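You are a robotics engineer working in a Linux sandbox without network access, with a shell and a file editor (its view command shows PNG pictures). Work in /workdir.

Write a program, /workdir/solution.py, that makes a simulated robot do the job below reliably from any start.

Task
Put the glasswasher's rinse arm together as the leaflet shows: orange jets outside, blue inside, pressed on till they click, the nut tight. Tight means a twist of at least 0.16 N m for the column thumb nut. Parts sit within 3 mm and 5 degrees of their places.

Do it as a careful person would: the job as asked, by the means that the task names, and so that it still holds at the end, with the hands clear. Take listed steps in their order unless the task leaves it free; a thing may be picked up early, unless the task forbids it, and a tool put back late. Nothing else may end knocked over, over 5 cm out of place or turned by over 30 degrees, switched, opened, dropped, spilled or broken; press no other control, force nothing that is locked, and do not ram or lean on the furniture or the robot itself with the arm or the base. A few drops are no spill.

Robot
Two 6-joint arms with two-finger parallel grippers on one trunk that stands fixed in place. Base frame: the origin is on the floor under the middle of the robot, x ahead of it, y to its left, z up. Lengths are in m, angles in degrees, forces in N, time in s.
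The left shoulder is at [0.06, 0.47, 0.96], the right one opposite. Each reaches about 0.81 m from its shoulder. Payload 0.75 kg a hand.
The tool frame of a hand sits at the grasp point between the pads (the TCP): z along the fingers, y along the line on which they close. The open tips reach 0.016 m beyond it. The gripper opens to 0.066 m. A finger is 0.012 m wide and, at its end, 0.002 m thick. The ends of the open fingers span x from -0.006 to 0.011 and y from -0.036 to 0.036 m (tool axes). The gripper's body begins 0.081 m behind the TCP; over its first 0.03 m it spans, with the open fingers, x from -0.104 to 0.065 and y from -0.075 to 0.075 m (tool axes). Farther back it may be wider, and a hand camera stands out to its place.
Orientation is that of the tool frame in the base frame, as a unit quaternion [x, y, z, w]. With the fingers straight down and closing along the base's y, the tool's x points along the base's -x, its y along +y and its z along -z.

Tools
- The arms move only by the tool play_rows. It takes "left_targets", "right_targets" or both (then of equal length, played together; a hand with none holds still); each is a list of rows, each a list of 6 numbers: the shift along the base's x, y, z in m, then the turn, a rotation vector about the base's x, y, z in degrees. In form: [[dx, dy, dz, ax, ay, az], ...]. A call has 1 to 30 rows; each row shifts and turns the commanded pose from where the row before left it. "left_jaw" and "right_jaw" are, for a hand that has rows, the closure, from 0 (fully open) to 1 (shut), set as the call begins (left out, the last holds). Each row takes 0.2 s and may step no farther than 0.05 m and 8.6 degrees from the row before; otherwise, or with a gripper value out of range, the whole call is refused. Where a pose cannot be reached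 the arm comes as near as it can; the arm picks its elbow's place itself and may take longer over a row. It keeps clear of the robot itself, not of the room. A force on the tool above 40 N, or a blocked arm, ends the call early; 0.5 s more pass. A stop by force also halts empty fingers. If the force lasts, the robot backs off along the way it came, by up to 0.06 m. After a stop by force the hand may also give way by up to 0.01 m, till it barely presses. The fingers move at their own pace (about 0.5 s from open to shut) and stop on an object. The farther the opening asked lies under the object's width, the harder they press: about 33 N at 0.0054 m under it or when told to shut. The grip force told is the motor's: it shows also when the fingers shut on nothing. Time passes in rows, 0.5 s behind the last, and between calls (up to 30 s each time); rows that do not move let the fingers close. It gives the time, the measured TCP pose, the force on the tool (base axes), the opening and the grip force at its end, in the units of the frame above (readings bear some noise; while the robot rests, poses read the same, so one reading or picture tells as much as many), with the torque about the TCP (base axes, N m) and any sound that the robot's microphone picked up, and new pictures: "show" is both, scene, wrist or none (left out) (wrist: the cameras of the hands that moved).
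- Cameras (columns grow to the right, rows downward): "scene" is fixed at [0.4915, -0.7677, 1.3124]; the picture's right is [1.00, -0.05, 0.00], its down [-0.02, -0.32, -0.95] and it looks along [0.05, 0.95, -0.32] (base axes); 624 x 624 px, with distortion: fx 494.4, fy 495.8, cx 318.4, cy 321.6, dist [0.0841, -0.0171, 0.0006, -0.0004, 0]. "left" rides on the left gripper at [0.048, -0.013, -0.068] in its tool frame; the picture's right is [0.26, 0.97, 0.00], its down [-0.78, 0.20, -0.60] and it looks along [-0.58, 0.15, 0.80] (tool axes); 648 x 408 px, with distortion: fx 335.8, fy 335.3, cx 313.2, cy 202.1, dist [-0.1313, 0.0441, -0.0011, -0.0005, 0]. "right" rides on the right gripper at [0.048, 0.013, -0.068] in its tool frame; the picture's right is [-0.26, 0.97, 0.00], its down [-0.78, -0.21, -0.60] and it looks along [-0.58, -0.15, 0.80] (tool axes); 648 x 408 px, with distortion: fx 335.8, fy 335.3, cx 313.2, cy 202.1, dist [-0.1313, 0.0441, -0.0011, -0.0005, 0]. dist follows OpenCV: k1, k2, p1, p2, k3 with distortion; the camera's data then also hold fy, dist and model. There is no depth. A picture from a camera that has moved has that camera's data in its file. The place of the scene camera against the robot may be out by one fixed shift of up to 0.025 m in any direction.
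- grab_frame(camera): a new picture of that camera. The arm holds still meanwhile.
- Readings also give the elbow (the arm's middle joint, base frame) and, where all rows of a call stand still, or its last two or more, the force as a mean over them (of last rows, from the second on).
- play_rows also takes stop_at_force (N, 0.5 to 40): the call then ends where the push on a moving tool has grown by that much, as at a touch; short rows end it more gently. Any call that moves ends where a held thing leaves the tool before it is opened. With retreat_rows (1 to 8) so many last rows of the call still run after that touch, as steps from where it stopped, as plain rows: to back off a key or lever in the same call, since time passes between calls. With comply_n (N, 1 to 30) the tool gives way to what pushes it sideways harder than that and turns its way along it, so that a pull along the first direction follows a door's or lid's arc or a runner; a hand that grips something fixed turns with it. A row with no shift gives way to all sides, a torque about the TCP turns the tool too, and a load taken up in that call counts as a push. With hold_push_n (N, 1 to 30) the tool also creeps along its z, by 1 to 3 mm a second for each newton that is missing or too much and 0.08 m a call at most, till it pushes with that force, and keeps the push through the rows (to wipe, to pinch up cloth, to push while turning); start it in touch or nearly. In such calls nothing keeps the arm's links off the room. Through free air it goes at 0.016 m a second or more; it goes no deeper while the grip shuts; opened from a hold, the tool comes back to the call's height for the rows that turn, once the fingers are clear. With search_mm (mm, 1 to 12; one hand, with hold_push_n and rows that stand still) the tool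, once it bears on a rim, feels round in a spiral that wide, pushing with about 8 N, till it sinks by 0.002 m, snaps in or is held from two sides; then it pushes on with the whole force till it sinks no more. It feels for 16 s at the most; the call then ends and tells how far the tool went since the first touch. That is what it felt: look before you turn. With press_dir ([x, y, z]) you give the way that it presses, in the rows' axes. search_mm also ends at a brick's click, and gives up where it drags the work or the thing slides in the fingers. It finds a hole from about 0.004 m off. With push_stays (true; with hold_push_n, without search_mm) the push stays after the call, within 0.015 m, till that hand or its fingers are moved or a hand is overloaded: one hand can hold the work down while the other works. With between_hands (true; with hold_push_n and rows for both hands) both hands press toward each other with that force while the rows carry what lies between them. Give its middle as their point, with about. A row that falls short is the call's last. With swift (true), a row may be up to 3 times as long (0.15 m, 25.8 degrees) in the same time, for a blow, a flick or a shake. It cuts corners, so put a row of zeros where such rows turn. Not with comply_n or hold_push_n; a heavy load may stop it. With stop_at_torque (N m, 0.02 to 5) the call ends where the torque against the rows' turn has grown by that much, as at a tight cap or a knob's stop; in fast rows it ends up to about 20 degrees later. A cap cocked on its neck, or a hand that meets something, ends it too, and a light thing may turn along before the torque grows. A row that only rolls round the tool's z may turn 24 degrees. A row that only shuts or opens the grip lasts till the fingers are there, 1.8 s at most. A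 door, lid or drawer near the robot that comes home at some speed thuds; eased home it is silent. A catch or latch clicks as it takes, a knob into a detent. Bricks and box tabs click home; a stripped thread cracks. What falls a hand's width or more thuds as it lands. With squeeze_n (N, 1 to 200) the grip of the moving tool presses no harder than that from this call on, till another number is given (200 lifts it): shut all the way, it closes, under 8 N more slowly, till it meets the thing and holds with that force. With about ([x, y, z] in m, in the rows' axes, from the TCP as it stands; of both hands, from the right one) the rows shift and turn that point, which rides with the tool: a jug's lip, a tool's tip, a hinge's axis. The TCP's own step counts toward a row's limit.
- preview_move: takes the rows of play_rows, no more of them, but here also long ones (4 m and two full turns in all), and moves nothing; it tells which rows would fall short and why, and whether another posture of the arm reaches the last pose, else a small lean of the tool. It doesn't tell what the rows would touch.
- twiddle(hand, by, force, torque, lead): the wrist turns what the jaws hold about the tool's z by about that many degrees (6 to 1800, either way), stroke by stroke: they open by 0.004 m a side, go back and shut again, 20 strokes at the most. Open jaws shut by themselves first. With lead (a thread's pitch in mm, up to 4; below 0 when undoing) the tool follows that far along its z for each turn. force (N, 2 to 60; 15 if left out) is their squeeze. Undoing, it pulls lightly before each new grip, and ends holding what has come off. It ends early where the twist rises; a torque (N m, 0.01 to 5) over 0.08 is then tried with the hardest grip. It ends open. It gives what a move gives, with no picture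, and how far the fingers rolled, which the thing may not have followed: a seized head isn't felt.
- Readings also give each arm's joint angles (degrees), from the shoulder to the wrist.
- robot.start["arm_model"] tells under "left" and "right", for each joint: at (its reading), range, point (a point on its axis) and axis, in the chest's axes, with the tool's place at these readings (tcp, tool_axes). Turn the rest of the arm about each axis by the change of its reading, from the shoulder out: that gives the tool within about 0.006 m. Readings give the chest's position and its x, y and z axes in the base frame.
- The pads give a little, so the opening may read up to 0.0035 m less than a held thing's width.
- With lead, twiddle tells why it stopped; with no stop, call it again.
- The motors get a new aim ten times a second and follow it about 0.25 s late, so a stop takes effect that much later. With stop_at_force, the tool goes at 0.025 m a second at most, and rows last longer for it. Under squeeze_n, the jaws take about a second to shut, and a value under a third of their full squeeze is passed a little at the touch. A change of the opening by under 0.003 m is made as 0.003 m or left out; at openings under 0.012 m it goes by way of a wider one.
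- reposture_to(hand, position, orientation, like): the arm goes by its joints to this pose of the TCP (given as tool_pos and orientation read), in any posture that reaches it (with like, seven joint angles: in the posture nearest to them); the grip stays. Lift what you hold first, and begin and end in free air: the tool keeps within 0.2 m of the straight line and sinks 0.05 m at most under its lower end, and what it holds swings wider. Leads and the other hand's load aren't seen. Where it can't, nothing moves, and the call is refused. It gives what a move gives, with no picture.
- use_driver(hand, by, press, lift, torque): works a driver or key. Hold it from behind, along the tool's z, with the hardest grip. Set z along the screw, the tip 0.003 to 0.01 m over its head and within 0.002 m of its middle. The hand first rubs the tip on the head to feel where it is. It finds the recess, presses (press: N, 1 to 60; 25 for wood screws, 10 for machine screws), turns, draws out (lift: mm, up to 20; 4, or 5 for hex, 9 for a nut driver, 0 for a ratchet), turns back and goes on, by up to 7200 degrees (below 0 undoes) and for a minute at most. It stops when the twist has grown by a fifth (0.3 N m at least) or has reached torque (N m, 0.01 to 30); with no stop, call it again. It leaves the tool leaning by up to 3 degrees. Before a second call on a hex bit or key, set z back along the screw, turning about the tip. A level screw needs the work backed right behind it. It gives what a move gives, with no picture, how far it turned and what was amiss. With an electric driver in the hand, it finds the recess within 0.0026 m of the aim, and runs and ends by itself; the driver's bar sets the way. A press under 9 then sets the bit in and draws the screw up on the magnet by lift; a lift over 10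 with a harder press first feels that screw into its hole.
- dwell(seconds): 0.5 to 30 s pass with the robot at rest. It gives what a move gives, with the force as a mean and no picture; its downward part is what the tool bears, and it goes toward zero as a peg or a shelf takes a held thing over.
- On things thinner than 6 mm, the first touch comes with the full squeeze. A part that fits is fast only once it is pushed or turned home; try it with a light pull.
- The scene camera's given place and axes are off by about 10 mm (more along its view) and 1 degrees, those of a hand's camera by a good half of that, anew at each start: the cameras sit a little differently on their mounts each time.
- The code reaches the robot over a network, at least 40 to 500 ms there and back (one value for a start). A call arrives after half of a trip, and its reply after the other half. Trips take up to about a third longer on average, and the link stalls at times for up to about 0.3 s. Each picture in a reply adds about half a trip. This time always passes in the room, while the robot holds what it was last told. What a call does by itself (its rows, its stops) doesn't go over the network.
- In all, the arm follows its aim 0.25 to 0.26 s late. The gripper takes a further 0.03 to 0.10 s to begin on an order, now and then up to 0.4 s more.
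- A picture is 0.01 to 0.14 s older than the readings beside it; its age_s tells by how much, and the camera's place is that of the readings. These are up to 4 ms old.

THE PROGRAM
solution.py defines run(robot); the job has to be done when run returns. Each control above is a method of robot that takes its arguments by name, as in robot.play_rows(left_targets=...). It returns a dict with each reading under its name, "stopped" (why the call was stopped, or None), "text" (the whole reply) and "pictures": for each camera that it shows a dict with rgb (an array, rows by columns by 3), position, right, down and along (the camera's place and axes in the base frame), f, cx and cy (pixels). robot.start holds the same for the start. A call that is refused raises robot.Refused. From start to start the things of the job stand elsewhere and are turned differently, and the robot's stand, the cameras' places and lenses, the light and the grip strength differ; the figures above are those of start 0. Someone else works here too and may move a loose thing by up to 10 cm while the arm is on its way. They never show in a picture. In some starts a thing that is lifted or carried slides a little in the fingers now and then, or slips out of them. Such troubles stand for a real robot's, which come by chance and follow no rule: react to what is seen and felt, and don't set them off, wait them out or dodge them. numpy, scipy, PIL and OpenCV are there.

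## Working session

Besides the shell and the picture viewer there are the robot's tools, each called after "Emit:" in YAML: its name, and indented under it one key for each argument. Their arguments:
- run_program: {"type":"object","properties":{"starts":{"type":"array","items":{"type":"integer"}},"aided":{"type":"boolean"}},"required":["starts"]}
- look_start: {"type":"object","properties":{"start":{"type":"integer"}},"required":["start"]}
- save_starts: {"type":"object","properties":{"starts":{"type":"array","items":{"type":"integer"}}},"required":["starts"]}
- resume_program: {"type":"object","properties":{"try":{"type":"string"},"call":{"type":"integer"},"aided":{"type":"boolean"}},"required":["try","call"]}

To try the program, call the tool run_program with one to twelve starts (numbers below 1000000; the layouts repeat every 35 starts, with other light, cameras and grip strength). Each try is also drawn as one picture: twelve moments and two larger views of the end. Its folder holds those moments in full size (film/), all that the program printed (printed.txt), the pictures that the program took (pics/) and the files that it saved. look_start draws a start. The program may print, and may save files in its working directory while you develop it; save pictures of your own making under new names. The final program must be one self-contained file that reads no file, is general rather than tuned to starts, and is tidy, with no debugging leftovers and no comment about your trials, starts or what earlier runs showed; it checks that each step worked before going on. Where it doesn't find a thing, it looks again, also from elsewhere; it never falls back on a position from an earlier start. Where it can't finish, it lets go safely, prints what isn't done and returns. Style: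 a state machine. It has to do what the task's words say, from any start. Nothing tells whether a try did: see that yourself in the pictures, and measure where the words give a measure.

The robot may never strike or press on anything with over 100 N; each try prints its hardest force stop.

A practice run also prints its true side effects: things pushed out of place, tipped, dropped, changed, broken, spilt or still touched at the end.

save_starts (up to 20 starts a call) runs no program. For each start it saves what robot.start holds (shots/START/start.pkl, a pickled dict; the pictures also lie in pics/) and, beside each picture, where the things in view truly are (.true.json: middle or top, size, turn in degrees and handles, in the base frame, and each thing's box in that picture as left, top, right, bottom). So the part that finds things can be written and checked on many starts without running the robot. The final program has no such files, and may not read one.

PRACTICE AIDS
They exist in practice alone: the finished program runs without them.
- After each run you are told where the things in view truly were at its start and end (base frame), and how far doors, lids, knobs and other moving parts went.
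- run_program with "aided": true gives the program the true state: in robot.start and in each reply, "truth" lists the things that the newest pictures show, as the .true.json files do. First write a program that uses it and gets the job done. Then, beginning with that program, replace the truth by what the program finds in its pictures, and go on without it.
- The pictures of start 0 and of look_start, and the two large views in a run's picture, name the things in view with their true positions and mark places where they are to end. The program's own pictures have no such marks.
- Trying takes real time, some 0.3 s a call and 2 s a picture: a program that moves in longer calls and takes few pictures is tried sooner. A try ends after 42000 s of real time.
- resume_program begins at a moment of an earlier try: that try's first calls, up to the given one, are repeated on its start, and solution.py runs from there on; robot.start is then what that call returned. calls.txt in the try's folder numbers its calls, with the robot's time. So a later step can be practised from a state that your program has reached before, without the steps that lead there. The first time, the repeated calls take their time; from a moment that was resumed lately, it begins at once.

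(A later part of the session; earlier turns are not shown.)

View /workdir/runs/020_start5/film.png

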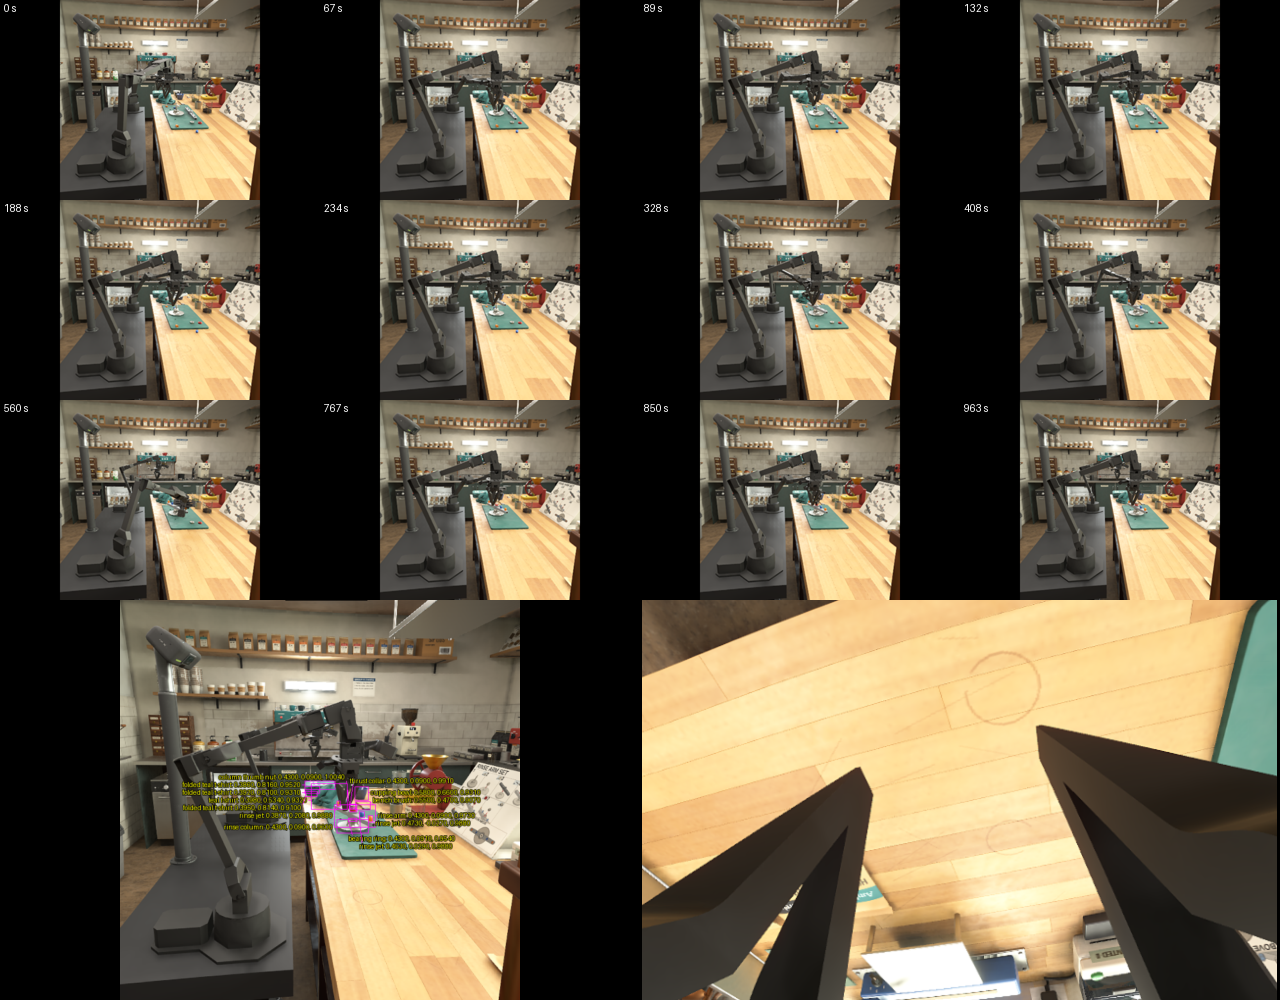

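```bash
cd /workdir; cut -c1-200 runs/020_start5/log.txt | sed -n 170,420p
```

```text
  82 194s l glide     r4 [430.0 93.8 1017.9] F[24 -18 6] w40.5   
  83 195s l glide     r1 [429.5 94.0 1014.7] F[21 -14 8] w40.5   
  84 196s l glide     r2 [429.3 94.3 1014.4] F[17 -11 11] w40.5   
     lowered [1.4 -0.6 34.9] of [42.7 34.7 26.7 18.7 10.7 -1.0]
  85 197s l glide     r3 [427.6 96.2 1039.3] F[-18 15 -10] w40.5   
!! SETBACK the rinse arm caught on the stud
== recover rinse arm t=197 cpu=52
  86 198s l recover   r2 [425.8 96.4 1072.3] F[-18 13 -10] w40.5   
  87 200s l take_command r0 [426.8 95.8 1075.6] F[-17 12 -11] w40.5   
== put_aside rinse arm t=200 cpu=52
     PLACE left cost 37.5 hold p-24 at [453 192 912] yaw 35 pitch -24 open 58 q[-27 36 64 -19 91 -60] seat None
== lay_down rinse arm t=200 cpu=52
  88 202s l travel    r8 [469.9 203.6 984.9] F[-6 3 -1] w40.5   
     held [-3.0 -0.0 22.7] p-23.6 ay0.1 taken [-2.8 -0.0 22.9] p-22.7 s0.70 n109 [464.8 199.9 962.8] t0.3   TRUE [471 200 978] y-165 t1
  89 204s l glide     r4 [459.2 194.5 939.0] F[21 -10 -1] w40.5   
  90 205s l glide     r1 [458.7 193.3 935.3] F[19 -10 -1] w40.5   
  91 206s l glide     r1 [458.5 194.0 933.9] F[0 0 -4] w40.5   
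     lowered [0.2 -1.2 -0.1] of [3.0 -1.5]
  92 208s l set_jaws  r3 [458.6 194.6 933.3] F[3 -2 -2] w61.5   
  93 210s l release   r4 [458.6 193.7 968.2] F[9 -5 -3] w61.5   
== look_closely rinse arm t=210 cpu=53
  94 211s l travel    r4 [465.3 187.8 1016.6] F[-6 3 -2] w65.5   
     find rinse arm True [453.6 191.1 910.6] t0.0 h15 s0.77 c0.96   TRUE [459 191 925] y-165 t0
== pick rinse arm t=211 cpu=53
     PICK left cost 0.4 hold p-7 at [454 191 911] yaw 15 pitch -8 open 58 q[-33 32 68 -4 84 -47] seat None
  95 218s l travel    r5 [462.2 192.5 984.3] F[20 -13 5] w57.5   
     near [453.5 191.0 910.1] t0.0 d [-0.1 -0.1 -0.5 0.0 -0.0 0.0] s0.75 n208   TRUE [459 191 925] y-165 t0
  96 220s l glide     r4 [458.6 192.1 941.3] F[19 -12 2] w57.5   
     settled [0.8 -0.0 -1.4]
  97 221s l glide     r2 [457.6 191.9 936.2] F[2 -1 4] w57.5   
  98 222s l settle    r2 [457.3 191.6 933.0] F[-6 3 2] w57.5   
     settled [-0.5 -0.5 -0.7]
  99 224s l set_jaws  r3 [457.1 191.5 932.7] F[-5 2 3] w41.2   
  100 225s l glide     r1 [456.2 190.8 939.8] F[0 0 -8] w41.2   
  101 227s l glide     r6 [461.9 194.8 983.9] F[-0 -1 -8] w41.2   
     held [0.9 0.1 22.5] p-7.0 ay-0.2 taken [0.8 -0.0 23.2] p-7.5 s0.65 n141 [458.2 194.0 961.7] t0.7   TRUE [465 194 977] y-165 t0
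== carry rinse arm t=227 cpu=58
     PLACE left cost 1.5 hold p-7 at [424 90 958] yaw 105 pitch -7 open 58 q[-45 31 61 -2 81 -150] seat col
== thread_on rinse arm t=227 cpu=58
  102 232s l travel    r18 [375.9 105.5 1051.7] F[-2 3 0] w41.2   
     held [0.6 0.1 22.5] p-7.7 ay-0.0 taken [0.8 -0.0 23.2] p-7.5 s0.68 n140 [376.9 102.3 1029.4] t0.7   TRUE [383 102 1045] y-75 t1
     column True [423.7 90.2 910.1] t0.0 [423.7 90.2 910.1] s0.67 n68   TRUE [430 90 960] y-90 t0
  103 234s l glide     r5 [421.2 94.2 1038.6] F[-14 14 -7] w41.2   
  104 235s l settle    r2 [423.3 91.9 1036.4] F[-15 15 -10] w41.2   
  105 236s l settle    r2 [424.4 92.7 1036.4] F[-4 3 -0] w41.2   
  106 238s l settle    r2 [424.5 93.5 1035.2] F[9 -9 5] w41.2   
  107 239s l settle    r2 [424.1 93.7 1034.8] F[10 -9 4] w41.2   
     settled [1.3 0.1 -1.5]
  108 240s l glide     r3 [424.7 92.3 1018.1] F[18 -18 5] w41.2   
  109 241s l glide     r1 [423.7 92.7 1014.7] F[14 -16 8] w41.2   
  110 242s l glide     r2 [423.6 92.8 1014.6] F[8 -8 9] w41.2   
     lowered [1.0 -1.1 35.0] of [42.7 34.7 26.7 18.7 10.7 -1.0]
  111 244s l glide     r3 [421.8 93.6 1040.2] F[-15 15 -9] w41.2   
!! SETBACK the rinse arm caught on the stud
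== recover rinse arm t=244 cpu=58
  112 245s l recover   r2 [420.7 94.1 1075.2] F[-16 16 -12] w41.2   
  113 246s l take_command r0 [421.7 93.3 1075.9] F[-16 16 -13] w41.2   
== carry rinse arm t=246 cpu=58
     PLACE left cost 0.5 hold p-8 at [424 90 958] yaw 105 pitch -8 open 58 q[-45 30 62 -2 80 -150] seat col
== thread_on rinse arm t=246 cpu=58
  114 248s l travel    r4 [378.1 102.7 1046.4] F[14 -16 5] w41.2   
     held [0.6 0.0 22.5] p-7.8 ay-0.0 taken [0.8 -0.0 23.2] p-7.5 s0.66 n140 [378.9 99.3 1024.2] t0.2   TRUE [385 99 1040] y-75 t0
     column True [424.0 90.7 910.2] t0.1 [423.9 90.7 910.2] s0.71 n104   TRUE [430 90 960] y-90 t0
  115 250s l glide     r4 [422.6 94.9 1038.7] F[-16 15 -10] w41.2   
  116 251s l settle    r2 [422.5 94.4 1037.4] F[-11 13 -7] w41.2   
     settled [-0.5 0.2 1.1]
  117 252s l glide     r4 [423.3 93.8 1018.9] F[19 -18 5] w41.2   
  118 254s l glide     r1 [423.3 93.7 1011.0] F[17 -18 4] w41.2   
  119 254s l glide     r1 [423.6 93.8 1002.7] F[16 -17 3] w41.2   
  120 256s l glide     r1 [423.4 93.6 994.6] F[18 -17 3] w41.2   
  121 256s l glide     r1 [423.0 93.7 987.2] F[18 -17 2] w41.2   
  122 258s l glide     r2 [423.6 93.3 980.3] F[14 -14 5] w41.2   
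     lowered [0.7 -0.9 0.7] of [42.7 34.7 26.7 18.7 10.7 -1.0]
  123 259s l relax     r2 [423.5 93.3 980.3] F[3 -3 -1] w41.2   
  124 261s l set_jaws  r3 [423.8 93.5 980.3] F[-0 1 -2] w58.2   
  125 262s l release   r5 [423.0 93.7 1027.4] F[-14 14 -8] w58.2   
== verify rinse arm t=262 cpu=59
     arm True [424.6 90.1 958.0] t0.8 y104.7 slope0.4 s0.73 n203   TRUE [430 90 973] y-76 t0   TRUE [430 90 960] y-90 t0
== choose rinse arm t=262 cpu=59
== look_closely blue jet t=262 cpu=59
  126 267s l park      r14 [299.6 467.6 1161.5] F[8 -0 6] w58.2   
  127 270s r travel    r14 [490.6 -228.1 991.4] F[-12 -8 -2] w65.9   
     find blue jet True [493.3 -250.1 907.8] t90.0 h-113 s0.87 c0.86   TRUE [498 -252 908] y-113 t90
== pick blue jet t=270 cpu=60
     PICK right cost 4.3 hold p-52 at [493 -250 908] yaw 67 pitch 38 open 32 q[15 16 104 43 42 -83] seat None
  128 274s r travel    r11 [488.1 -271.1 962.9] F[15 2 -0] w31.9   
     near [493.7 -249.7 907.7] t90.0 d [0.4 0.4 -0.1 -0.0 0.0 -0.2] s0.82 n61   TRUE [498 -252 908] y-113 t90
  129 276s r glide     r4 [492.6 -252.4 928.8] F[2 1 5] w31.9   
     settled [0.3 0.7 1.6]
  130 277s r glide     r3 [494.2 -252.7 920.4] F[2 0 4] w31.9   
  131 278s r settle    r2 [493.0 -253.1 917.9] F[2 -0 6] w32.1   
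     settled [0.8 0.1 -0.3]
  132 280s r set_jaws  r3 [492.9 -253.1 917.9] F[3 -0 6] w14.9   
  133 281s r glide     r1 [493.9 -253.0 926.2] F[1 1 -7] w14.9   
  134 283s r glide     r6 [486.0 -269.6 966.2] F[2 2 -7] w14.9   
     held [3.9 0.0 9.9] p-52.0 ay0.0 taken [3.5 0.0 10.1] p-52.2 s0.78 n40 [487.1 -266.9 956.0] t89.9   TRUE [492 -268 956] y-168 t90
== carry blue jet t=283 cpu=60
     PLACE right cost 3.2 hold p-52 at [407 154 985] yaw -135 pitch -52 open 32 q[66 46 48 -27 39 -148] seat 0.065
== set_jet blue jet t=283 cpu=60
  135 290s r travel    r28 [386.3 132.3 1020.7] F[-2 -5 2] w14.9   
     held [4.0 0.0 9.8] p-51.8 ay0.0 taken [3.5 0.0 10.1] p-52.2 s0.78 n40 [393.6 139.6 1017.9] t0.7   TRUE [399 138 1018] y-135 t0
     arm True [425.4 90.8 957.4] t0.5 y104.8 slope0.2 s0.59 n110   TRUE [430 90 973] y-76 t0   TRUE [430 90 960] y-90 t0
  136 292s r glide     r2 [404.0 143.3 1004.6] F[-10 -22 -4] w14.9   
  137 293s r glide     r1 [403.4 147.1 1004.0] F[-0 -2 3] w14.9   
  138 294s r settle    r2 [401.9 147.7 1000.5] F[4 10 4] w14.9   
  139 295s r settle    r2 [401.5 147.8 1000.2] F[-2 -4 -1] w14.9   
  140 296s r settle    r2 [400.8 147.7 992.0] F[11 28 2] w14.9   
  141 298s r settle    r2 [400.6 146.3 995.7] F[0 -2 -6] w14.9   
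     settled [-1.1 -0.3 -7.4]
  142 299s r glide     r1 [399.6 146.4 991.1] F[-4 -6 -4] w14.9   
  143 300s r glide     r1 [399.4 146.1 991.8] F[-2 -4 0] w14.9   
  144 301s r glide     r2 [400.8 147.1 990.1] F[8 16 6] w14.9   
  145 302s r glide     r2 [400.8 147.0 989.8] F[9 22 7] w14.9   
     lowered [-0.9 0.6 1.2] of [6.3 2.3 -1.7 -5.7 -9.7]
  146 304s r press     r3 [396.9 145.8 989.5] F[7 16 15] w14.9   
  147 305s r press     r3 [395.6 145.7 988.1] F[-4 -9 14] w14.9  snap 
  148 306s r press     r3 [396.1 145.5 990.3] F[-9 -18 -6] w14.9   
  149 308s r relax     r2 [395.3 145.5 989.6] F[1 3 -0] w14.9   
  150 309s r set_jaws  r3 [395.2 144.2 988.8] F[0 1 1] w31.9   
  151 311s r release   r4 [394.0 142.4 1017.3] F[-10 -23 -6] w31.9   
== verify blue jet t=311 cpu=60
     arm True [424.9 91.4 957.5] t1.7 y110.3 slope-0.2 s0.52 n112   TRUE [430 89 973] y-70 t0   TRUE [430 90 960] y-90 t0
     inplace blue jet True d [1.1 -0.1 1.1] s0.76 n62 c0.87   TRUE [408 150 988] y-135 t0
== choose blue jet t=311 cpu=61
== look_closely blue jet t=311 cpu=61
  152 318s r park      r30 [350.6 -443.9 1158.6] F[10 2 6] w31.9   
  153 319s r park      r3 [298.4 -470.7 1160.3] F[8 1 5] w31.9   
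  154 323s l travel    r14 [430.4 237.2 1006.9] F[-12 8 -5] w65.9   
     find blue jet True [437.0 246.9 919.5] t90.0 h132 s0.77 c0.98   TRUE [443 247 920] y-138 t90
== pick blue jet t=323 cpu=61
     PICK left cost 10.5 hold p-52 at [437 247 920] yaw -48 pitch 38 open 25 q[-25 3 121 -34 24 52] seat None
  155 328s l travel    r18 [423.6 264.7 975.7] F[-2 0 2] w25.4   
     near [437.1 247.1 918.5] t90.0 d [0.1 0.3 -1.1 0.0 0.0 0.0] s0.83 n60   TRUE [443 247 920] y-138 t90
  156 330s l glide     r4 [434.7 251.2 940.3] F[2 -0 5] w25.4   
     settled [0.1 1.2 2.3]
  157 331s l glide     r3 [436.4 250.4 930.2] F[2 0 5] w25.4   
  158 333s l settle    r2 [435.1 250.2 929.5] F[3 -1 3] w25.4   
     settled [0.5 0.2 0.6]
  159 334s l set_jaws  r3 [434.6 249.6 929.5] F[-0 -0 5] w14.7   
  160 335s l glide     r1 [433.0 248.9 938.4] F[0 0 -8] w14.7   
  161 337s l glide     r6 [422.8 262.0 978.3] F[-1 -0 -8] w14.7   
     held [4.2 -0.0 9.9] p-52.0 ay0.1 taken [3.9 -0.0 10.9] p-52.3 s0.80 n43 [424.7 259.9 967.9] t89.8   TRUE [432 259 969] y-139 t90
== carry blue jet t=337 cpu=61
     PLACE left cost 3.3 hold p-52 at [446 30 985] yaw -160 pitch -52 open 32 q[-66 44 51 54 82 89] seat -0.065
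== set_jet blue jet t=337 cpu=61
  162 344s l travel    r29 [416.6 18.1 1018.3] F[-1 3 1] w14.7   
     held [4.0 -0.0 10.1] p-51.9 ay0.0 taken [3.9 -0.0 10.9] p-52.3 s0.75 n42 [426.4 21.7 1015.2] t0.5   TRUE [433 21 1016] y-175 t1
     arm True [423.9 89.5 957.0] t0.5 y110.2 slope-0.2 s0.71 n143   TRUE [430 89 973] y-70 t0   TRUE [430 90 960] y-90 t0
  163 346s l glide     r2 [436.6 26.1 1005.6] F[-10 20 -3] w14.7   
  164 347s l glide     r1 [436.6 24.1 999.5] F[2 -6 5] w14.7   
  165 348s l settle    r2 [436.0 25.0 998.6] F[-9 21 -3] w14.7   
  166 349s l settle    r2 [436.9 24.8 1001.7] F[-9 22 -4] w14.7   
     settled [0.2 -0.2 -0.9]
  167 350s l glide     r2 [437.6 24.5 994.5] F[4 -8 -1] w14.7   
  168 351s l glide     r1 [436.2 24.3 992.7] F[2 -4 2] w14.7   
  169 353s l glide     r2 [436.4 24.2 991.3] F[4 -11 5] w14.7   
     lowered [-0.3 -0.8 3.0] of [6.3 2.3 -1.7 -5.7 -9.7]
  170 354s l glide     r2 [436.3 24.5 1006.6] F[-3 7 -5] w14.7   
  171 356s l travel    r5 [415.1 15.7 1018.9] F[-9 23 -5] w14.7   
     held [4.1 -0.0 10.1] p-51.9 ay0.1 taken [3.9 -0.0 10.9] p-52.3 s0.81 n42 [424.9 19.4 1015.8] t1.9   TRUE [431 19 1017] y-175 t2
     arm True [423.9 89.7 957.3] t0.8 y109.8 slope0.0 s0.71 n150   TRUE [430 89 973] y-70 t0   TRUE [430 90 960] y-90 t0
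  172 357s l glide     r3 [437.3 25.9 1006.9] F[5 -14 2] w14.7   
  173 358s l glide     r1 [437.4 24.7 1003.0] F[6 -16 3] w14.7   
  174 360s l settle    r2 [436.9 25.3 998.6] F[9 -20 2] w14.7   
  175 361s l settle    r2 [435.7 24.9 999.6] F[10 -22 2] w14.7   
  176 362s l settle    r2 [436.1 25.3 1001.7] F[-1 7 -5] w14.7   
     settled [-0.4 0.4 -0.9]
  177 363s l glide     r2 [435.5 24.4 993.6] F[7 -17 2] w14.7   
  178 364s l glide     r1 [437.0 24.6 989.5] F[-1 1 5] w14.7   
  179 365s l glide     r1 [437.5 24.8 989.1] F[-1 1 6] w14.7   
  180 367s l glide     r2 [438.0 25.0 988.7] F[6 -13 7] w14.7   
     lowered [1.5 -0.0 0.6] of [6.3 2.3 -1.7 -5.7 -9.7]
  181 368s l press     r3 [437.9 25.3 987.6] F[6 -14 16] w14.7  snap 
  182 369s l press     r2 [437.9 25.6 988.7] F[2 -7 2] w14.7   
  183 370s l relax     r2 [437.9 25.6 988.8] F[-8 18 -3] w14.7   
  184 372s l set_jaws  r3 [437.6 25.0 987.8] F[3 -7 3] w31.5   
  185 374s l release   r4 [436.8 24.4 1014.9] F[-4 8 -5] w31.5   
== verify blue jet t=374 cpu=62
     arm False [424.8 90.0 956.9] t1.4 y114.4 slope0.2 s0.33 n98   TRUE [430 90 973] y-69 t0   TRUE [430 90 960] y-90 t0
  186 379s l travel    r21 [451.9 86.0 1051.1] F[-8 5 0] w65.5   
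     arm True [423.9 89.5 957.6] t2.1 y111.0 slope-0.7 s0.62 n146   TRUE [430 90 973] y-69 t0   TRUE [430 90 960] y-90 t0
     inplace blue jet True d [-0.7 -1.0 0.5] s0.85 n56 c0.96   TRUE [453 29 988] y-176 t0
== choose blue jet t=379 cpu=63
== look_closely orange jet t=379 cpu=63
  187 383s l travel    r10 [366.6 287.0 1007.1] F[11 -7 1] w65.5   
     find orange jet True [371.0 295.8 919.9] t90.0 h159 s0.81 c0.52   TRUE [378 296 920] y-112 t90
== pick orange jet t=383 cpu=64
     PICK left cost 4.5 hold p-52 at [371 296 920] yaw -21 pitch 38 open 32 q[-34 -13 138 26 18 -34] seat None
  188 387s l travel    r13 [352.1 303.3 982.3] F[8 -7 2] w31.5   
     near [370.5 296.7 918.8] t90.0 d [-0.5 0.9 -1.1 0.0 -0.0 0.1] s0.82 n52   TRUE [378 296 920] y-112 t90
  189 389s l glide     r4 [367.0 298.4 939.0] F[2 -1 6] w31.5   
     settled [0.1 0.2 0.7]
  190 390s l glide     r2 [366.7 297.4 929.8] F[1 -1 6] w31.5   
     settled [-0.3 -0.6 0.6]
  191 391s l set_jaws  r3 [367.1 297.3 929.8] F[1 -1 6] w14.7   
  192 392s l glide     r1 [367.1 297.5 941.3] F[2 1 -6] w14.7   
  193 394s l glide     r6 [351.3 303.1 977.8] F[1 0 -8] w14.7   
     held [3.8 -0.0 10.8] p-52.3 ay0.1 taken [3.7 0.0 11.1] p-52.5 s0.78 n43 [354.6 301.7 967.0] t90.0   TRUE [362 301 968] y-113 t90
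== carry orange jet t=394 cpu=64
     PLACE left cost 3.2 hold p-52 at [379 207 985] yaw 51 pitch -52 open 32 q[-18 22 89 -46 92 -61] seat 0.125
== set_jet orange jet t=394 cpu=64
  194 400s l travel    r24 [399.0 232.8 1014.0] F[-5 2 1] w14.7   
     held [4.0 -0.0 10.6] p-51.8 ay0.1 taken [3.7 0.0 11.1] p-52.5 s0.81 n43 [392.3 224.4 1010.5] t1.0   TRUE [398 224 1010] y36 t1
     arm True [424.5 87.9 957.4] t0.9 y111.3 slope-0.9 s0.52 n77   TRUE [430 90 973] y-69 t0   TRUE [430 90 960] y-90 t0
  195 402s l glide     r3 [386.3 214.1 999.9] F[15 -4 -0] w14.5   
  196 403s l glide     r1 [385.9 214.3 998.9] F[9 -3 2] w14.5   
  197 404s l settle    r2 [386.1 214.1 999.9] F[9 -3 2] w14.5   
  198 406s l settle    r2 [386.0 214.1 1000.0] F[10 -3 3] w14.5   
  199 407s l settle    r2 [386.0 214.0 1000.0] F[8 -1 0] w14.5   
  200 408s l settle    r2 [385.9 213.9 1000.1] F[12 -2 0] w14.5   
     settled [0.2 0.6 -0.8]
  201 409s l glide     r2 [386.4 215.5 988.4] F[5 -0 8] w14.5   
  202 410s l glide     r1 [386.4 215.5 988.0] F[4 2 8] w14.5   
  203 411s l glide     r1 [387.1 215.7 987.2] F[1 3 13] w14.5   
  204 413s l glide     r2 [387.1 215.5 986.3] F[4 3 16] w14.5   
     lowered [1.5 2.2 -0.3] of [6.3 2.3 -1.7 -5.7 -9.7]
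  205 414s l press     r3 [386.9 216.8 984.0] F[-5 2 20] w14.7  snap 
  206 415s l press     r2 [386.9 216.1 985.6] F[-8 4 8] w14.7   
  207 416s l relax     r2 [386.8 216.2 986.2] F[-9 1 4] w14.7   
  208 418s l set_jaws  r3 [387.2 217.2 984.6] F[-2 1 2] w31.5   
  209 420s l release   r4 [388.6 218.4 1008.3] F[0 -0 -6] w31.5   
== verify orange jet t=420 cpu=64
     arm False [424.3 92.5 957.0] t0.8 y112.6 slope-0.8 s0.41 n133   TRUE [430 89 973] y-69 t0   TRUE [430 90 960] y-90 t0
  210 424s l travel    r14 [355.3 183.5 1061.1] F[2 -3 -4] w65.5   
     arm True [424.8 89.2 957.3] t0.5 y151.3 slope-0.3 s0.66 n35   TRUE [430 89 973] y-69 t0   TRUE [430 90 960] y-90 t0
     inplace orange jet False d [0.0 0.0 0.0] s0.00 n0 c0.00   TRUE [385 206 988] y36 t0
  211 426s l travel    r5 [272.0 114.0 1053.8] F[-3 9 -4] w65.5   
     arm True [425.9 86.6 957.5] t0.5 y111.0 slope-0.4 s0.57 n156   TRUE [430 89 973] y-69 t0   TRUE [430 90 960] y-90 t0
     inplace orange jet True d [-1.6 3.8 1.3] s0.86 n52 c0.76   TRUE [385 206 988] y36 t0
== choose orange jet t=426 cpu=66
== look_closely orange jet t=426 cpu=66
  212 430s l park      r13 [298.3 469.2 1158.0] F[9 0 6] w65.5   
  213 434s r travel    r12 [393.4 -187.3 1001.5] F[-10 -7 -3] w65.9   
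     find orange jet False [377.7 -177.7 919.9] t90.0 h108 s0.83 c0.26   TRUE [382 -179 920] y-162 t90
  214 439s r travel    r15 [338.7 -207.2 1022.0] F[9 8 3] w65.9   
     find orange jet True [377.6 -177.8 919.4] t90.0 h107 s0.85 c0.44   TRUE [382 -179 920] y-162 t90
== pick orange jet t=439 cpu=68
     PICK right cost 5.3 hold p-52 at [378 -178 919] yaw -73 pitch 38 open 32 q[56 33 75 -30 96 129] seat None
  215 444s r travel    r20 [371.5 -157.3 976.6] F[-8 -14 -3] w31.9   
     near [376.9 -176.6 919.7] t90.0 d [-0.7 1.1 0.3 0.0 0.0 0.5] s0.81 n61   TRUE [382 -179 920] y-162 t90
  216 446s r glide     r4 [375.3 -173.7 935.3] F[9 16 -2] w31.9   
  217 448s r settle    r2 [376.2 -174.5 937.2] F[9 13 -2] w31.9   
  218 449s r settle    r2 [376.0 -174.2 937.6] F[5 7 -5] w31.9   
     settled [0.2 -1.2 -1.6]
  219 450s r glide     r2 [374.7 -172.5 929.8] F[2 2 4] w31.9   
  220 451s r settle    r2 [374.8 -172.5 929.5] F[1 3 6] w31.9   
  221 452s r settle    r2 [374.8 -172.5 929.5] F[-2 -1 5] w31.9   
  222 454s r settle    r2 [374.8 -172.5 929.5] F[-6 -6 3] w31.9   
     settled [-1.0 0.5 -0.7]
  223 455s r set_jaws  r3 [375.1 -172.9 929.8] F[-6 -11 1] w14.7   
  224 456s r glide     r1 [376.8 -175.8 935.3] F[1 1 -6] w14.7   
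```

```bash
cd /workdir; cut -c1-170 runs/020_start5/log.txt | sed -n '420,$p' | grep -v -E "^  [0-9]+ [0-9]+s [lr] (travel|park|set_jaws|release|take_command|recover)" | awk '{ if ($4=="roll") printf "%s:%s ", $(NF-2), $NF; else print }' | sed -n 1,330p | grep -v -E "[lr] settle " | cut -c1-420
```

```text
  224 456s r glide     r1 [376.8 -175.8 935.3] F[1 1 -6] w14.7   
  225 458s r glide     r6 [370.6 -157.9 975.5] F[-7 -12 -4] w14.7   
     held [3.0 0.1 10.7] p-52.4 ay0.2 taken [2.4 0.0 10.5] p-52.4 s0.71 n39 [371.9 -161.8 965.2] t90.0   TRUE [378 -165 966] y-163 t90
== carry orange jet t=458 cpu=68
     PLACE right cost 3.4 hold p-52 at [469 -26 985] yaw -114 pitch -52 open 32 q[41 22 89 45 27 119] seat -0.125
== set_jet orange jet t=458 cpu=68
     held [2.9 0.1 10.8] p-52.0 ay0.1 taken [2.4 0.0 10.5] p-52.4 s0.77 n40 [461.8 -47.1 1014.6] t0.6   TRUE [467 -49 1014] y-130 t0
     arm True [423.9 92.9 957.8] t1.3 y111.2 slope1.2 s0.62 n229   TRUE [430 89 973] y-69 t0   TRUE [430 90 960] y-90 t0
  227 465s r glide     r3 [464.2 -32.6 1007.8] F[-10 -8 -2] w14.7   
  228 467s r glide     r2 [465.3 -34.2 1001.7] F[2 2 5] w14.7   
     settled [0.8 -0.5 -0.5]
  233 473s r glide     r2 [467.7 -34.3 995.2] F[2 1 5] w14.7   
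  234 474s r glide     r2 [467.7 -33.9 990.1] F[2 1 5] w14.7   
  235 475s r glide     r2 [468.1 -34.0 989.1] F[2 1 7] w14.7   
  236 476s r glide     r2 [469.1 -33.4 988.4] F[1 -1 7] w14.7   
     lowered [3.7 0.2 1.2] of [6.3 2.3 -1.7 -5.7 -9.7]
  237 477s r glide     r2 [466.6 -33.5 1000.9] F[1 1 -7] w14.7   
     held [3.0 0.0 10.8] p-51.9 ay0.1 taken [2.4 0.0 10.5] p-52.4 s0.78 n40 [462.1 -41.4 1008.4] t1.5   TRUE [467 -43 1008] y-129 t2
     arm True [423.9 93.2 957.8] t0.5 y111.7 slope0.5 s0.60 n224   TRUE [430 90 973] y-68 t0   TRUE [430 90 960] y-90 t0
  239 481s r glide     r2 [465.3 -33.6 1010.7] F[-10 -8 -0] w14.7   
  240 482s r glide     r2 [466.3 -32.8 1005.3] F[1 0 4] w14.7   
     settled [0.2 0.1 -0.1]
  242 484s r glide     r2 [466.1 -31.8 997.1] F[2 1 6] w14.7   
  243 486s r glide     r2 [466.7 -31.3 996.4] F[4 2 6] w14.7   
     lowered [0.7 1.5 7.7] of [6.3 2.3 -1.7 -5.7 -9.7 -13.7]
  244 487s r glide     r2 [465.5 -31.6 1003.7] F[1 2 -7] w14.7   
     held [2.9 0.0 10.9] p-52.0 ay0.1 taken [2.4 0.0 10.5] p-52.4 s0.78 n40 [462.6 -41.4 1010.7] t1.7   TRUE [468 -43 1010] y-130 t2
     arm True [423.7 93.9 957.8] t0.8 y111.7 slope0.7 s0.60 n245   TRUE [430 90 973] y-68 t0   TRUE [430 90 960] y-90 t0
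  246 490s r glide     r2 [466.7 -30.8 1011.0] F[-9 -8 -2] w14.5   
  247 492s r glide     r2 [466.7 -32.3 1005.0] F[2 1 4] w14.5   
     settled [-0.3 -0.1 -0.1]
  249 494s r glide     r2 [467.5 -32.4 997.4] F[2 1 6] w14.5   
  250 495s r glide     r2 [468.3 -31.7 996.6] F[0 -0 7] w14.5   
     lowered [1.0 0.3 8.2] of [6.3 2.3 -1.7 -5.7 -9.7]
  251 496s r glide     r2 [467.0 -32.3 1004.0] F[2 2 -7] w14.5   
     held [2.9 0.0 10.9] p-51.8 ay0.1 taken [2.4 0.0 10.5] p-52.4 s0.78 n39 [462.5 -40.9 1011.5] t2.1   TRUE [468 -43 1011] y-129 t2
     arm True [423.8 94.0 957.8] t1.2 y111.7 slope1.1 s0.61 n246   TRUE [430 90 973] y-68 t0   TRUE [430 90 960] y-90 t0
  253 500s r glide     r2 [463.7 -32.9 1011.1] F[-10 -9 0] w14.5   
  254 501s r glide     r2 [464.4 -31.9 1002.9] F[1 -0 5] w14.5   
     settled [-0.4 0.2 1.0]
  255 502s r glide     r2 [464.8 -31.8 996.9] F[2 1 6] w14.5   
  256 504s r glide     r2 [465.7 -31.3 996.3] F[3 2 8] w14.5   
     lowered [0.9 0.9 8.8] of [6.3 2.3 -1.7 -5.7 -9.7]
  257 504s r glide     r1 [464.7 -31.9 1000.6] F[1 2 -8] w14.5   
     held [2.9 0.0 10.9] p-51.9 ay0.1 taken [2.4 0.0 10.5] p-52.4 s0.75 n39 [459.9 -40.0 1008.2] t1.8   TRUE [465 -42 1008] y-130 t2
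     arm True [423.6 92.7 958.2] t1.0 y111.5 slope0.7 s0.58 n223   TRUE [430 90 974] y-68 t0   TRUE [430 90 960] y-90 t0
  259 508s r glide     r2 [464.5 -31.8 1010.0] F[-9 -9 -0] w14.5   
  260 509s r glide     r2 [466.3 -31.6 1004.1] F[-1 -0 3] w14.5   
     settled [0.3 -0.1 -0.8]
  262 512s r glide     r2 [466.7 -31.5 997.6] F[2 1 5] w14.5   
  263 513s r glide     r2 [466.8 -31.7 996.8] F[2 2 7] w14.5   
     lowered [1.2 0.3 7.9] of [6.3 2.3 -1.7 -5.7 -9.7 -13.7]
  264 514s r glide     r2 [466.7 -31.9 1004.6] F[1 2 -6] w14.5   
     held [2.8 0.0 11.0] p-51.9 ay0.1 taken [2.4 0.0 10.5] p-52.4 s0.76 n39 [462.1 -41.2 1010.9] t1.9   TRUE [467 -43 1010] y-130 t2
     arm True [423.8 93.9 957.9] t0.8 y111.7 slope0.7 s0.60 n248   TRUE [430 90 973] y-68 t0   TRUE [430 90 960] y-90 t0
  266 518s r glide     r2 [463.8 -32.7 1010.8] F[-10 -9 -1] w14.5   
  267 519s r glide     r2 [467.0 -32.8 1004.7] F[2 1 5] w14.5   
     settled [0.2 -0.0 -0.5]
  269 521s r glide     r2 [467.6 -33.4 998.5] F[1 -1 5] w14.5   
  270 522s r glide     r2 [468.2 -34.3 994.8] F[1 1 4] w14.5   
  271 524s r glide     r2 [467.8 -34.3 989.2] F[-1 -2 4] w14.5   
  272 525s r glide     r2 [468.8 -33.8 989.0] F[2 0 7] w14.5   
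     lowered [2.7 -0.4 0.4] of [6.3 2.3 -1.7 -5.7 -9.7]
  273 526s r glide     r2 [467.7 -33.1 1005.4] F[0 -0 -7] w14.5   
!! SETBACK the orange jet would not go over its spigot
== recover orange jet t=526 cpu=71
== carry orange jet t=528 cpu=71
     PLACE right cost 2.5 hold p-52 at [469 -26 985] yaw -114 pitch -52 open 32 q[41 22 88 44 27 120] seat -0.125
== set_jet orange jet t=528 cpu=71
     held [3.0 0.0 10.9] p-51.8 ay0.1 taken [2.4 0.0 10.5] p-52.4 s0.79 n39 [463.9 -44.7 1014.7] t0.2   TRUE [469 -46 1014] y-130 t1
     arm True [423.8 93.5 957.9] t0.8 y112.6 slope0.5 s0.60 n240   TRUE [430 90 973] y-67 t0   TRUE [430 90 960] y-90 t0
  277 532s r glide     r3 [467.2 -32.3 1012.1] F[-9 -8 1] w14.5   
  278 533s r glide     r2 [467.3 -30.7 1005.2] F[1 1 4] w14.5   
     settled [0.2 -0.7 -2.3]
  283 539s r glide     r2 [468.8 -31.8 997.0] F[4 0 5] w14.5   
  284 540s r glide     r2 [469.7 -31.4 996.3] F[2 1 7] w14.5   
     lowered [1.9 0.2 7.5] of [6.3 2.3 -1.7 -5.7 -9.7 -13.7]
  285 541s r glide     r2 [469.0 -31.8 1003.3] F[1 2 -7] w14.5   
     held [2.9 0.0 11.0] p-51.9 ay0.1 taken [2.4 0.0 10.5] p-52.4 s0.76 n39 [464.5 -40.0 1011.1] t1.7   TRUE [470 -42 1010] y-130 t2
     arm True [423.7 93.6 958.1] t0.9 y112.6 slope0.7 s0.60 n250   TRUE [430 90 973] y-67 t0   TRUE [430 90 960] y-90 t0
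  287 545s r glide     r2 [466.8 -31.3 1010.5] F[-10 -10 -1] w14.5   
  288 546s r glide     r2 [468.7 -30.7 1005.0] F[2 -0 4] w14.5   
     settled [0.5 -1.5 -2.2]
  293 552s r glide     r2 [470.0 -31.5 997.4] F[2 1 5] w14.5   
  294 553s r glide     r2 [470.3 -31.2 996.5] F[2 0 6] w14.5   
     lowered [2.5 0.5 7.8] of [6.3 2.3 -1.7 -5.7 -9.7]
  295 554s r glide     r2 [467.8 -31.2 1003.5] F[1 1 -6] w14.5   
     held [2.9 0.0 10.9] p-51.9 ay0.1 taken [2.4 0.0 10.5] p-52.4 s0.78 n39 [464.2 -40.7 1010.6] t1.8   TRUE [469 -42 1010] y-130 t2
     arm True [423.8 93.8 957.9] t0.9 y112.2 slope0.8 s0.59 n249   TRUE [430 90 973] y-68 t0   TRUE [430 90 960] y-90 t0
  297 558s r glide     r2 [468.1 -31.5 1011.1] F[-9 -9 -1] w14.5   
  298 559s r glide     r2 [470.2 -31.1 1005.4] F[2 0 4] w14.5   
     settled [-0.3 -0.0 -2.8]
  303 565s r glide     r2 [468.3 -31.2 997.7] F[2 1 5] w14.5   
  304 566s r glide     r2 [469.5 -30.9 996.7] F[1 0 7] w14.5   
     lowered [1.0 1.0 8.5] of [6.3 2.3 -1.7 -5.7 -9.7]
  305 568s r glide     r2 [469.0 -31.8 1005.5] F[1 1 -7] w14.5   
     held [2.9 0.0 11.0] p-51.9 ay0.1 taken [2.4 0.0 10.5] p-52.4 s0.78 n39 [464.9 -38.6 1013.0] t1.8   TRUE [470 -41 1013] y-130 t2
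     arm True [423.5 93.2 957.8] t0.6 y112.3 slope0.0 s0.60 n255   TRUE [430 90 973] y-68 t0   TRUE [430 90 960] y-90 t0
  307 571s r glide     r2 [464.8 -31.4 1012.5] F[-9 -7 -1] w14.5   
  308 572s r glide     r2 [465.6 -31.7 1007.4] F[2 1 4] w14.5   
     settled [-0.4 0.7 -1.2]
  313 578s r glide     r2 [465.9 -31.9 999.2] F[1 2 4] w14.5   
  314 580s r glide     r2 [466.9 -31.3 996.9] F[2 2 6] w14.5   
     lowered [1.4 0.7 7.0] of [6.3 2.3 -1.7 -5.7 -9.7 -13.7]
  315 581s r glide     r2 [466.4 -32.8 1004.6] F[1 1 -8] w14.5   
     held [2.9 0.0 10.9] p-51.8 ay0.1 taken [2.4 0.0 10.5] p-52.4 s0.76 n39 [460.9 -40.0 1012.0] t2.0   TRUE [466 -42 1011] y-130 t2
     arm True [423.9 93.7 958.0] t1.1 y112.1 slope0.9 s0.59 n249   TRUE [430 90 973] y-68 t0   TRUE [430 90 960] y-90 t0
  317 584s r glide     r2 [466.6 -32.0 1011.4] F[-10 -9 -1] w14.5   
  318 586s r glide     r2 [467.2 -31.4 1003.9] F[2 1 4] w14.5   
     settled [0.2 0.7 -0.7]
  323 592s r glide     r2 [467.7 -31.0 997.8] F[1 1 5] w14.5   
  324 593s r glide     r2 [468.6 -30.8 996.8] F[1 1 5] w14.5   
     lowered [1.4 -0.1 8.7] of [6.3 2.3 -1.7 -5.7 -9.7]
  325 594s r glide     r1 [466.8 -31.9 1006.1] F[2 2 -8] w14.5   
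     held [2.9 -0.0 10.9] p-51.7 ay0.1 taken [2.4 0.0 10.5] p-52.4 s0.78 n39 [464.8 -39.9 1012.3] t1.3   TRUE [470 -42 1012] y-130 t1
     arm True [423.7 94.0 957.9] t1.3 y111.8 slope1.1 s0.60 n247   TRUE [430 90 973] y-68 t0   TRUE [430 90 960] y-90 t0
  327 597s r glide     r2 [466.3 -32.3 1013.0] F[-5 -4 3] w14.5   
  328 599s r glide     r3 [466.6 -33.6 1002.6] F[1 -0 3] w14.5   
     settled [0.0 -0.3 0.5]
  329 600s r glide     r2 [466.8 -33.6 994.7] F[2 1 5] w14.5   
  330 601s r glide     r1 [468.2 -33.4 991.2] F[3 0 6] w14.5   
  331 602s r glide     r2 [467.9 -33.9 988.6] F[-1 -0 4] w14.5   
  332 604s r glide     r2 [468.1 -33.9 988.3] F[-4 -5 7] w14.5   
     lowered [1.6 -0.6 0.6] of [6.3 2.3 -1.7 -5.7 -9.7]
  333 605s r glide     r2 [466.3 -32.9 1004.4] F[3 2 -5] w14.5   
!! SETBACK the orange jet would not go over its spigot
== recover orange jet t=605 cpu=73
== put_aside orange jet t=607 cpu=73
     PLACE right cost 31.5 hold p-52 at [408 -9 920] yaw 15 pitch 38 open 32 q[63 30 80 -39 47 65] seat None
== lay_down orange jet t=607 cpu=76
     held [3.1 0.0 10.7] p-52.5 ay0.1 taken [2.4 0.0 10.5] p-52.4 s0.73 n39 [391.1 -13.1 971.3] t91.0   TRUE [397 -14 972] y-78 t91
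  337 617s r glide     r4 [404.6 -11.1 939.4] F[-7 -13 1] w14.5   
  338 618s r glide     r2 [403.4 -9.8 930.9] F[1 3 4] w14.5   
  339 620s r glide     r1 [403.6 -9.8 929.7] F[-7 -11 4] w14.5   
     lowered [-0.6 -0.2 -0.7] of [3.0 -1.5]
== look_closely orange jet t=623 cpu=76
     find orange jet True [407.8 -8.4 920.4] t90.0 h-164 s0.87 c0.76   TRUE [413 -10 920] y-75 t90
== pick orange jet t=628 cpu=77
     PICK right cost 4.3 hold p-45 at [408 -8 920] yaw 16 pitch 45 open 32 q[64 29 85 -50 43 76] seat None
     near [409.0 -8.6 918.8] t90.0 d [1.2 -0.2 -1.6 -0.0 0.0 -1.2] s0.80 n62   TRUE [413 -10 920] y-75 t90
  344 636s r glide     r4 [404.1 -10.0 937.3] F[-6 -11 0] w31.5   
     settled [0.0 -0.1 -0.5]
  345 637s r glide     r2 [404.5 -8.3 929.3] F[1 3 6] w31.7   
     settled [0.1 1.0 0.3]
  350 644s r glide     r1 [405.1 -10.0 933.5] F[1 -0 -7] w14.7   
  351 646s r glide     r6 [381.5 -15.0 968.5] F[7 14 -3] w14.7   
     held [3.9 -0.1 11.0] p-44.0 ay-0.1 taken [3.8 -0.0 10.6] p-44.9 s0.73 n42 [386.3 -13.9 957.9] t88.5   TRUE [391 -15 959] y-72 t89
== carry orange jet t=646 cpu=77
     PLACE right cost 2.7 hold p-44 at [470 -25 985] yaw -113 pitch -44 open 32 q[41 24 80 28 37 136] seat -0.125
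== set_jet orange jet t=646 cpu=77
     held [4.1 -0.1 10.2] p-44.9 ay-0.0 taken [3.8 -0.0 10.6] p-44.9 s0.77 n41 [465.6 -44.9 1020.7] t0.4   TRUE [471 -47 1021] y-129 t1
     arm True [423.6 92.5 957.7] t1.0 y111.5 slope0.4 s0.57 n184   TRUE [430 90 973] y-68 t0   TRUE [430 90 960] y-90 t0
  353 653s r glide     r3 [466.2 -34.0 1010.1] F[-8 -7 -1] w14.7   
  354 654s r glide     r2 [466.1 -33.3 1003.7] F[2 2 5] w14.7   
     settled [-0.1 -0.1 0.5]
  355 656s r glide     r2 [466.9 -33.9 995.1] F[2 2 5] w14.7   
  356 657s r glide     r1 [466.6 -33.9 992.0] F[3 1 6] w14.7   
  357 658s r glide     r1 [466.7 -34.3 988.7] F[2 1 6] w14.7   
  358 659s r glide     r2 [468.1 -34.0 987.8] F[2 2 8] w14.7   
     lowered [2.1 -0.7 -0.9] of [6.3 2.3 -1.7 -5.7 -9.7 -13.7]
  359 660s r press     r3 [468.2 -34.8 985.4] F[7 4 18] w14.7   
  360 662s r press     r3 [468.6 -37.5 981.8] F[4 2 21] w14.7  snap 
  361 663s r press     r2 [467.6 -34.7 986.2] F[-1 -3 3] w14.7   
  362 664s r relax     r2 [467.5 -34.7 986.4] F[2 1 0] w14.7   
== verify orange jet t=667 cpu=78
     arm True [424.5 93.1 958.0] t1.0 y110.0 slope0.8 s0.51 n231   TRUE [431 90 973] y-69 t0   TRUE [431 90 960] y-91 t0
     inplace orange jet True d [2.6 0.4 2.0] s0.76 n61 c0.79   TRUE [475 -26 988] y-129 t0
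== choose orange jet t=667 cpu=78
== look_closely red collar t=667 cpu=78
     find red collar True [551.9 -126.3 917.6] t0.0 h0 s0.80 c0.78   TRUE [557 -128 917] y-21 t0
== pick red collar t=670 cpu=78
     PICK right cost 8.9 hold p38 at [552 -126 918] yaw 15 pitch 37 open 42 q[40 30 80 -26 37 38] seat None
     near [552.8 -126.4 916.3] t0.0 d [0.9 -0.2 -1.3 0.0 0.0 -0.0] s0.85 n79   TRUE [557 -128 917] y-21 t0
  367 677s r glide     r4 [547.2 -126.9 938.6] F[-10 -9 -0] w41.6   
     settled [0.0 1.1 0.1]
  368 678s r glide     r2 [547.5 -127.3 929.9] F[0 2 6] w41.6   
     settled [0.4 0.7 0.4]
  370 681s r glide     r1 [547.1 -126.2 934.4] F[-1 -1 -6] w24.8   
  371 683s r glide     r6 [529.2 -131.6 970.4] F[14 10 -2] w24.8   
     held [4.0 -0.1 13.8] p37.8 ay0.0 taken [4.0 -0.0 14.1] p37.4 s0.84 n53 [534.1 -130.4 957.0] t1.2   TRUE [538 -132 958] y-21 t1
== carry red collar t=683 cpu=78
     PLACE right cost 7.3 hold p38 at [424 91 989] yaw 60 pitch 38 open 42 q[57 41 46 1 54 -6] seat col
== thread_on red collar t=683 cpu=78
     held [4.0 -0.1 13.9] p38.0 ay-0.1 taken [4.0 -0.0 14.1] p37.4 s0.80 n53 [420.3 89.5 1033.8] t0.1   TRUE [425 88 1035] y24 t1
     column True [426.2 92.1 910.0] t0.0 [426.2 92.1 910.0] s0.68 n39   TRUE [431 90 960] y-91 t0
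  373 688s r glide     r2 [425.5 87.3 1030.4] F[2 2 5] w24.8   
     settled [-0.1 0.3 0.9]
  378 694s r glide     r3 [423.6 87.6 1010.3] F[16 26 5] w24.8   
  379 696s r glide     r1 [423.3 87.5 1004.8] F[15 23 4] w24.8   
  380 696s r glide     r1 [423.3 87.5 1003.6] F[11 19 7] w24.8   
     lowered [0.0 0.1 1.5] of [16.1 8.1 -1.0]
  381 698s r relax     r2 [423.3 87.5 1003.7] F[0 1 1] w24.8   
== verify red collar t=701 cpu=79
     inplace red collar True d [-0.5 -0.3 0.7] s0.80 n56 c0.76   TRUE [431 90 991] y23 t0
== choose red collar t=701 cpu=79
== look_closely thumb nut t=701 cpu=79
     find thumb nut True [494.7 -126.2 919.2] t0.0 h0 s0.73 c0.92   TRUE [500 -128 919] y-21 t0
== pick thumb nut t=706 cpu=79
     PICK right cost 33.0 hold p-7 at [495 -126 919] yaw 165 pitch -7 open 46 q[41 40 55 -8 80 -125] seat None
     near [495.4 -126.6 919.9] t0.0 d [0.7 -0.4 0.7 0.0 0.0 -0.0] s0.68 n76   TRUE [500 -128 919] y-21 t0
  386 712s r glide     r4 [490.8 -125.0 939.6] F[1 1 5] w45.8   
     settled [0.1 0.4 0.4]
  387 713s r glide     r2 [490.9 -124.3 932.5] F[3 2 5] w45.8   
     settled [0.4 -0.4 -2.5]
  392 719s r glide     r1 [490.3 -125.0 936.8] F[-6 -3 -6] w28.8   
  393 721s r glide     r6 [485.8 -121.6 982.0] F[0 0 -4] w28.8   
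     held [3.3 -0.1 9.1] p-8.5 ay0.1 taken [3.3 -0.0 8.2] p-7.4 s0.74 n52 [490.1 -122.7 973.4] t1.1   TRUE [495 -124 974] y-21 t0
== carry thumb nut t=721 cpu=81
     PLACE right cost 33.0 hold p-8 at [306 31 908] yaw -150 pitch -8 open 46 q[66 39 59 -6 74 -145] seat None
== lay_down thumb nut t=721 cpu=81
     held [3.0 0.1 9.2] p-9.2 ay-0.0 taken [3.0 0.1 9.2] p-9.2 s0.84 n53 [298.4 29.9 947.6] t1.9   TRUE [304 29 948] y24 t1
  395 726s r glide     r3 [303.7 29.0 925.8] F[3 7 3] w28.8   
  396 727s r glide     r2 [302.9 29.1 921.5] F[2 4 4] w28.8   
  397 729s r glide     r2 [303.0 29.1 917.9] F[2 4 5] w28.8   
     lowered [1.0 0.1 1.8] of [3.0 -1.5]
== look_closely thumb nut t=732 cpu=81
     find thumb nut True [306.1 30.9 906.9] t0.0 h0 s0.69 c0.79   TRUE [312 30 907] y24 t0
== pick thumb nut t=743 cpu=82
     PICK left cost 2.1 hold p-0 at [306 31 907] yaw -45 pitch -0 open 46 q[-61 33 69 1 76 -16] seat None
     near [307.0 29.8 903.9] t0.0 d [0.9 -1.1 -3.0 0.0 0.0 0.0] s0.70 n76   TRUE [312 30 907] y24 t0
  403 747s l glide     r4 [309.3 29.9 921.7] F[3 -2 5] w45.6   
     settled [-1.1 -0.3 -4.1]
  408 753s l glide     r1 [307.8 28.9 915.6] F[8 -15 2] w45.6   
     settled [0.4 -0.2 0.5]
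  411 757s l glide     r1 [307.7 31.0 921.5] F[-2 4 -6] w28.3   
  412 759s l glide     r7 [306.3 31.3 963.7] F[-0 1 -7] w28.3   
     held [1.3 -0.0 8.7] p-0.8 ay-0.0 taken [0.9 -0.0 10.6] p0.5 s0.80 n47 [305.4 32.3 955.0] t0.5   TRUE [311 32 957] y24 t1
== carry thumb nut t=759 cpu=82
     PLACE left cost 3.1 hold p-1 at [426 92 1009] yaw 105 pitch -1 open 46 q[-46 38 42 1 99 -151] seat col
== set_nut thumb nut t=759 cpu=82
     held [1.2 -0.0 8.8] p-0.8 ay-0.1 taken [0.9 -0.0 10.6] p0.5 s0.75 n47 [421.4 117.4 1035.3] t0.1   TRUE [428 117 1037] y175 t1
     column True [424.5 90.2 909.6] t0.1 [424.4 90.3 909.6] s0.68 n62   TRUE [431 90 960] y-91 t0
  414 767s l glide     r3 [424.3 92.6 1031.1] F[-15 17 -9] w28.3   
  415 768s l glide     r1 [425.7 90.8 1023.5] F[20 -21 9] w28.3   
     settled [0.3 0.1 0.6]
  420 774s l glide     r2 [424.0 91.2 1019.1] F[16 -18 10] w28.3   
  421 775s l glide     r1 [424.1 91.2 1019.2] F[15 -16 14] w28.3   
  422 776s l glide     r2 [424.2 91.3 1019.0] F[11 -11 18] w28.3   
     lowered [0.2 -0.3 1.3] of [2.0 -2.0 -5.0]
159:-0.060   424 781s l relax     r2 [423.7 90.7 1016.9] F[1 -2 2] w28.1   
  425 782s l glide     r2 [423.6 90.7 1017.1] F[-16 18 -13] w28.1   
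  426 784s l relax     r2 [423.8 90.6 1016.9] F[14 -16 13] w28.1   
== screw_nut thumb nut t=784 cpu=83
     settled [0.7 -0.0 -3.5]
  434 798s l regrip_nut r2 [424.9 89.9 1011.0] F[-3 3 2] w27.5   
-50:-0.007 60:-0.019 160:-0.048   438 806s l screw_nut r2 [424.8 89.8 1007.3] F[7 -7 -0] w26.7   
     settled [0.7 0.1 0.4]
  446 820s l regrip_nut r2 [424.5 90.3 1013.9] F[18 -19 10] w29.0   
-50:-0.086 60:-0.067 160:-0.070   450 827s l screw_nut r2 [422.8 91.0 1013.2] F[-1 -0 -1] w28.6   
     settled [0.2 -1.6 2.9]
  458 841s l regrip_nut r2 [424.9 88.5 1015.4] F[-1 1 7] w29.0   
-50:-0.041 60:-0.026 160:-0.069   462 848s l screw_nut r2 [425.8 89.4 1010.8] F[8 -10 8] w28.8   
     settled [-1.5 -0.4 -3.0]
  470 862s l regrip_nut r2 [424.1 90.3 1008.7] F[9 -10 11] w27.5   
-140:-0.004 -120:-0.037 -100:-0.038 -80:-0.059 -60:-0.071 -40:-0.081 -20:-0.055 -0:-0.037 20:-0.058 40:-0.048 60:-0.067 80:-0.049 100:-0.076 120:-0.098 140:-0.053 160:-0.082   487 883s l screw_nut r2 [423.5 90.3 1007.3] F[14 -16 -1] w27.3   
     settled [-0.2 0.9 3.4]
  495 896s l regrip_nut r2 [424.0 91.0 1013.7] F[10 -10 20] w28.1   
-140:-0.013 -120:-0.061 -100:-0.061 -80:-0.052 -60:-0.055 -40:-0.039 -20:-0.022 -0:-0.052 20:0.032 40:-0.050 60:0.000 80:-0.051 100:-0.023 120:-0.065 140:-0.056 160:-0.037   512 917s l screw_nut r2 [423.4 90.4 1012.6] F[16 -18 8] w28.1   
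     settled [0.1 1.5 1.7]
```

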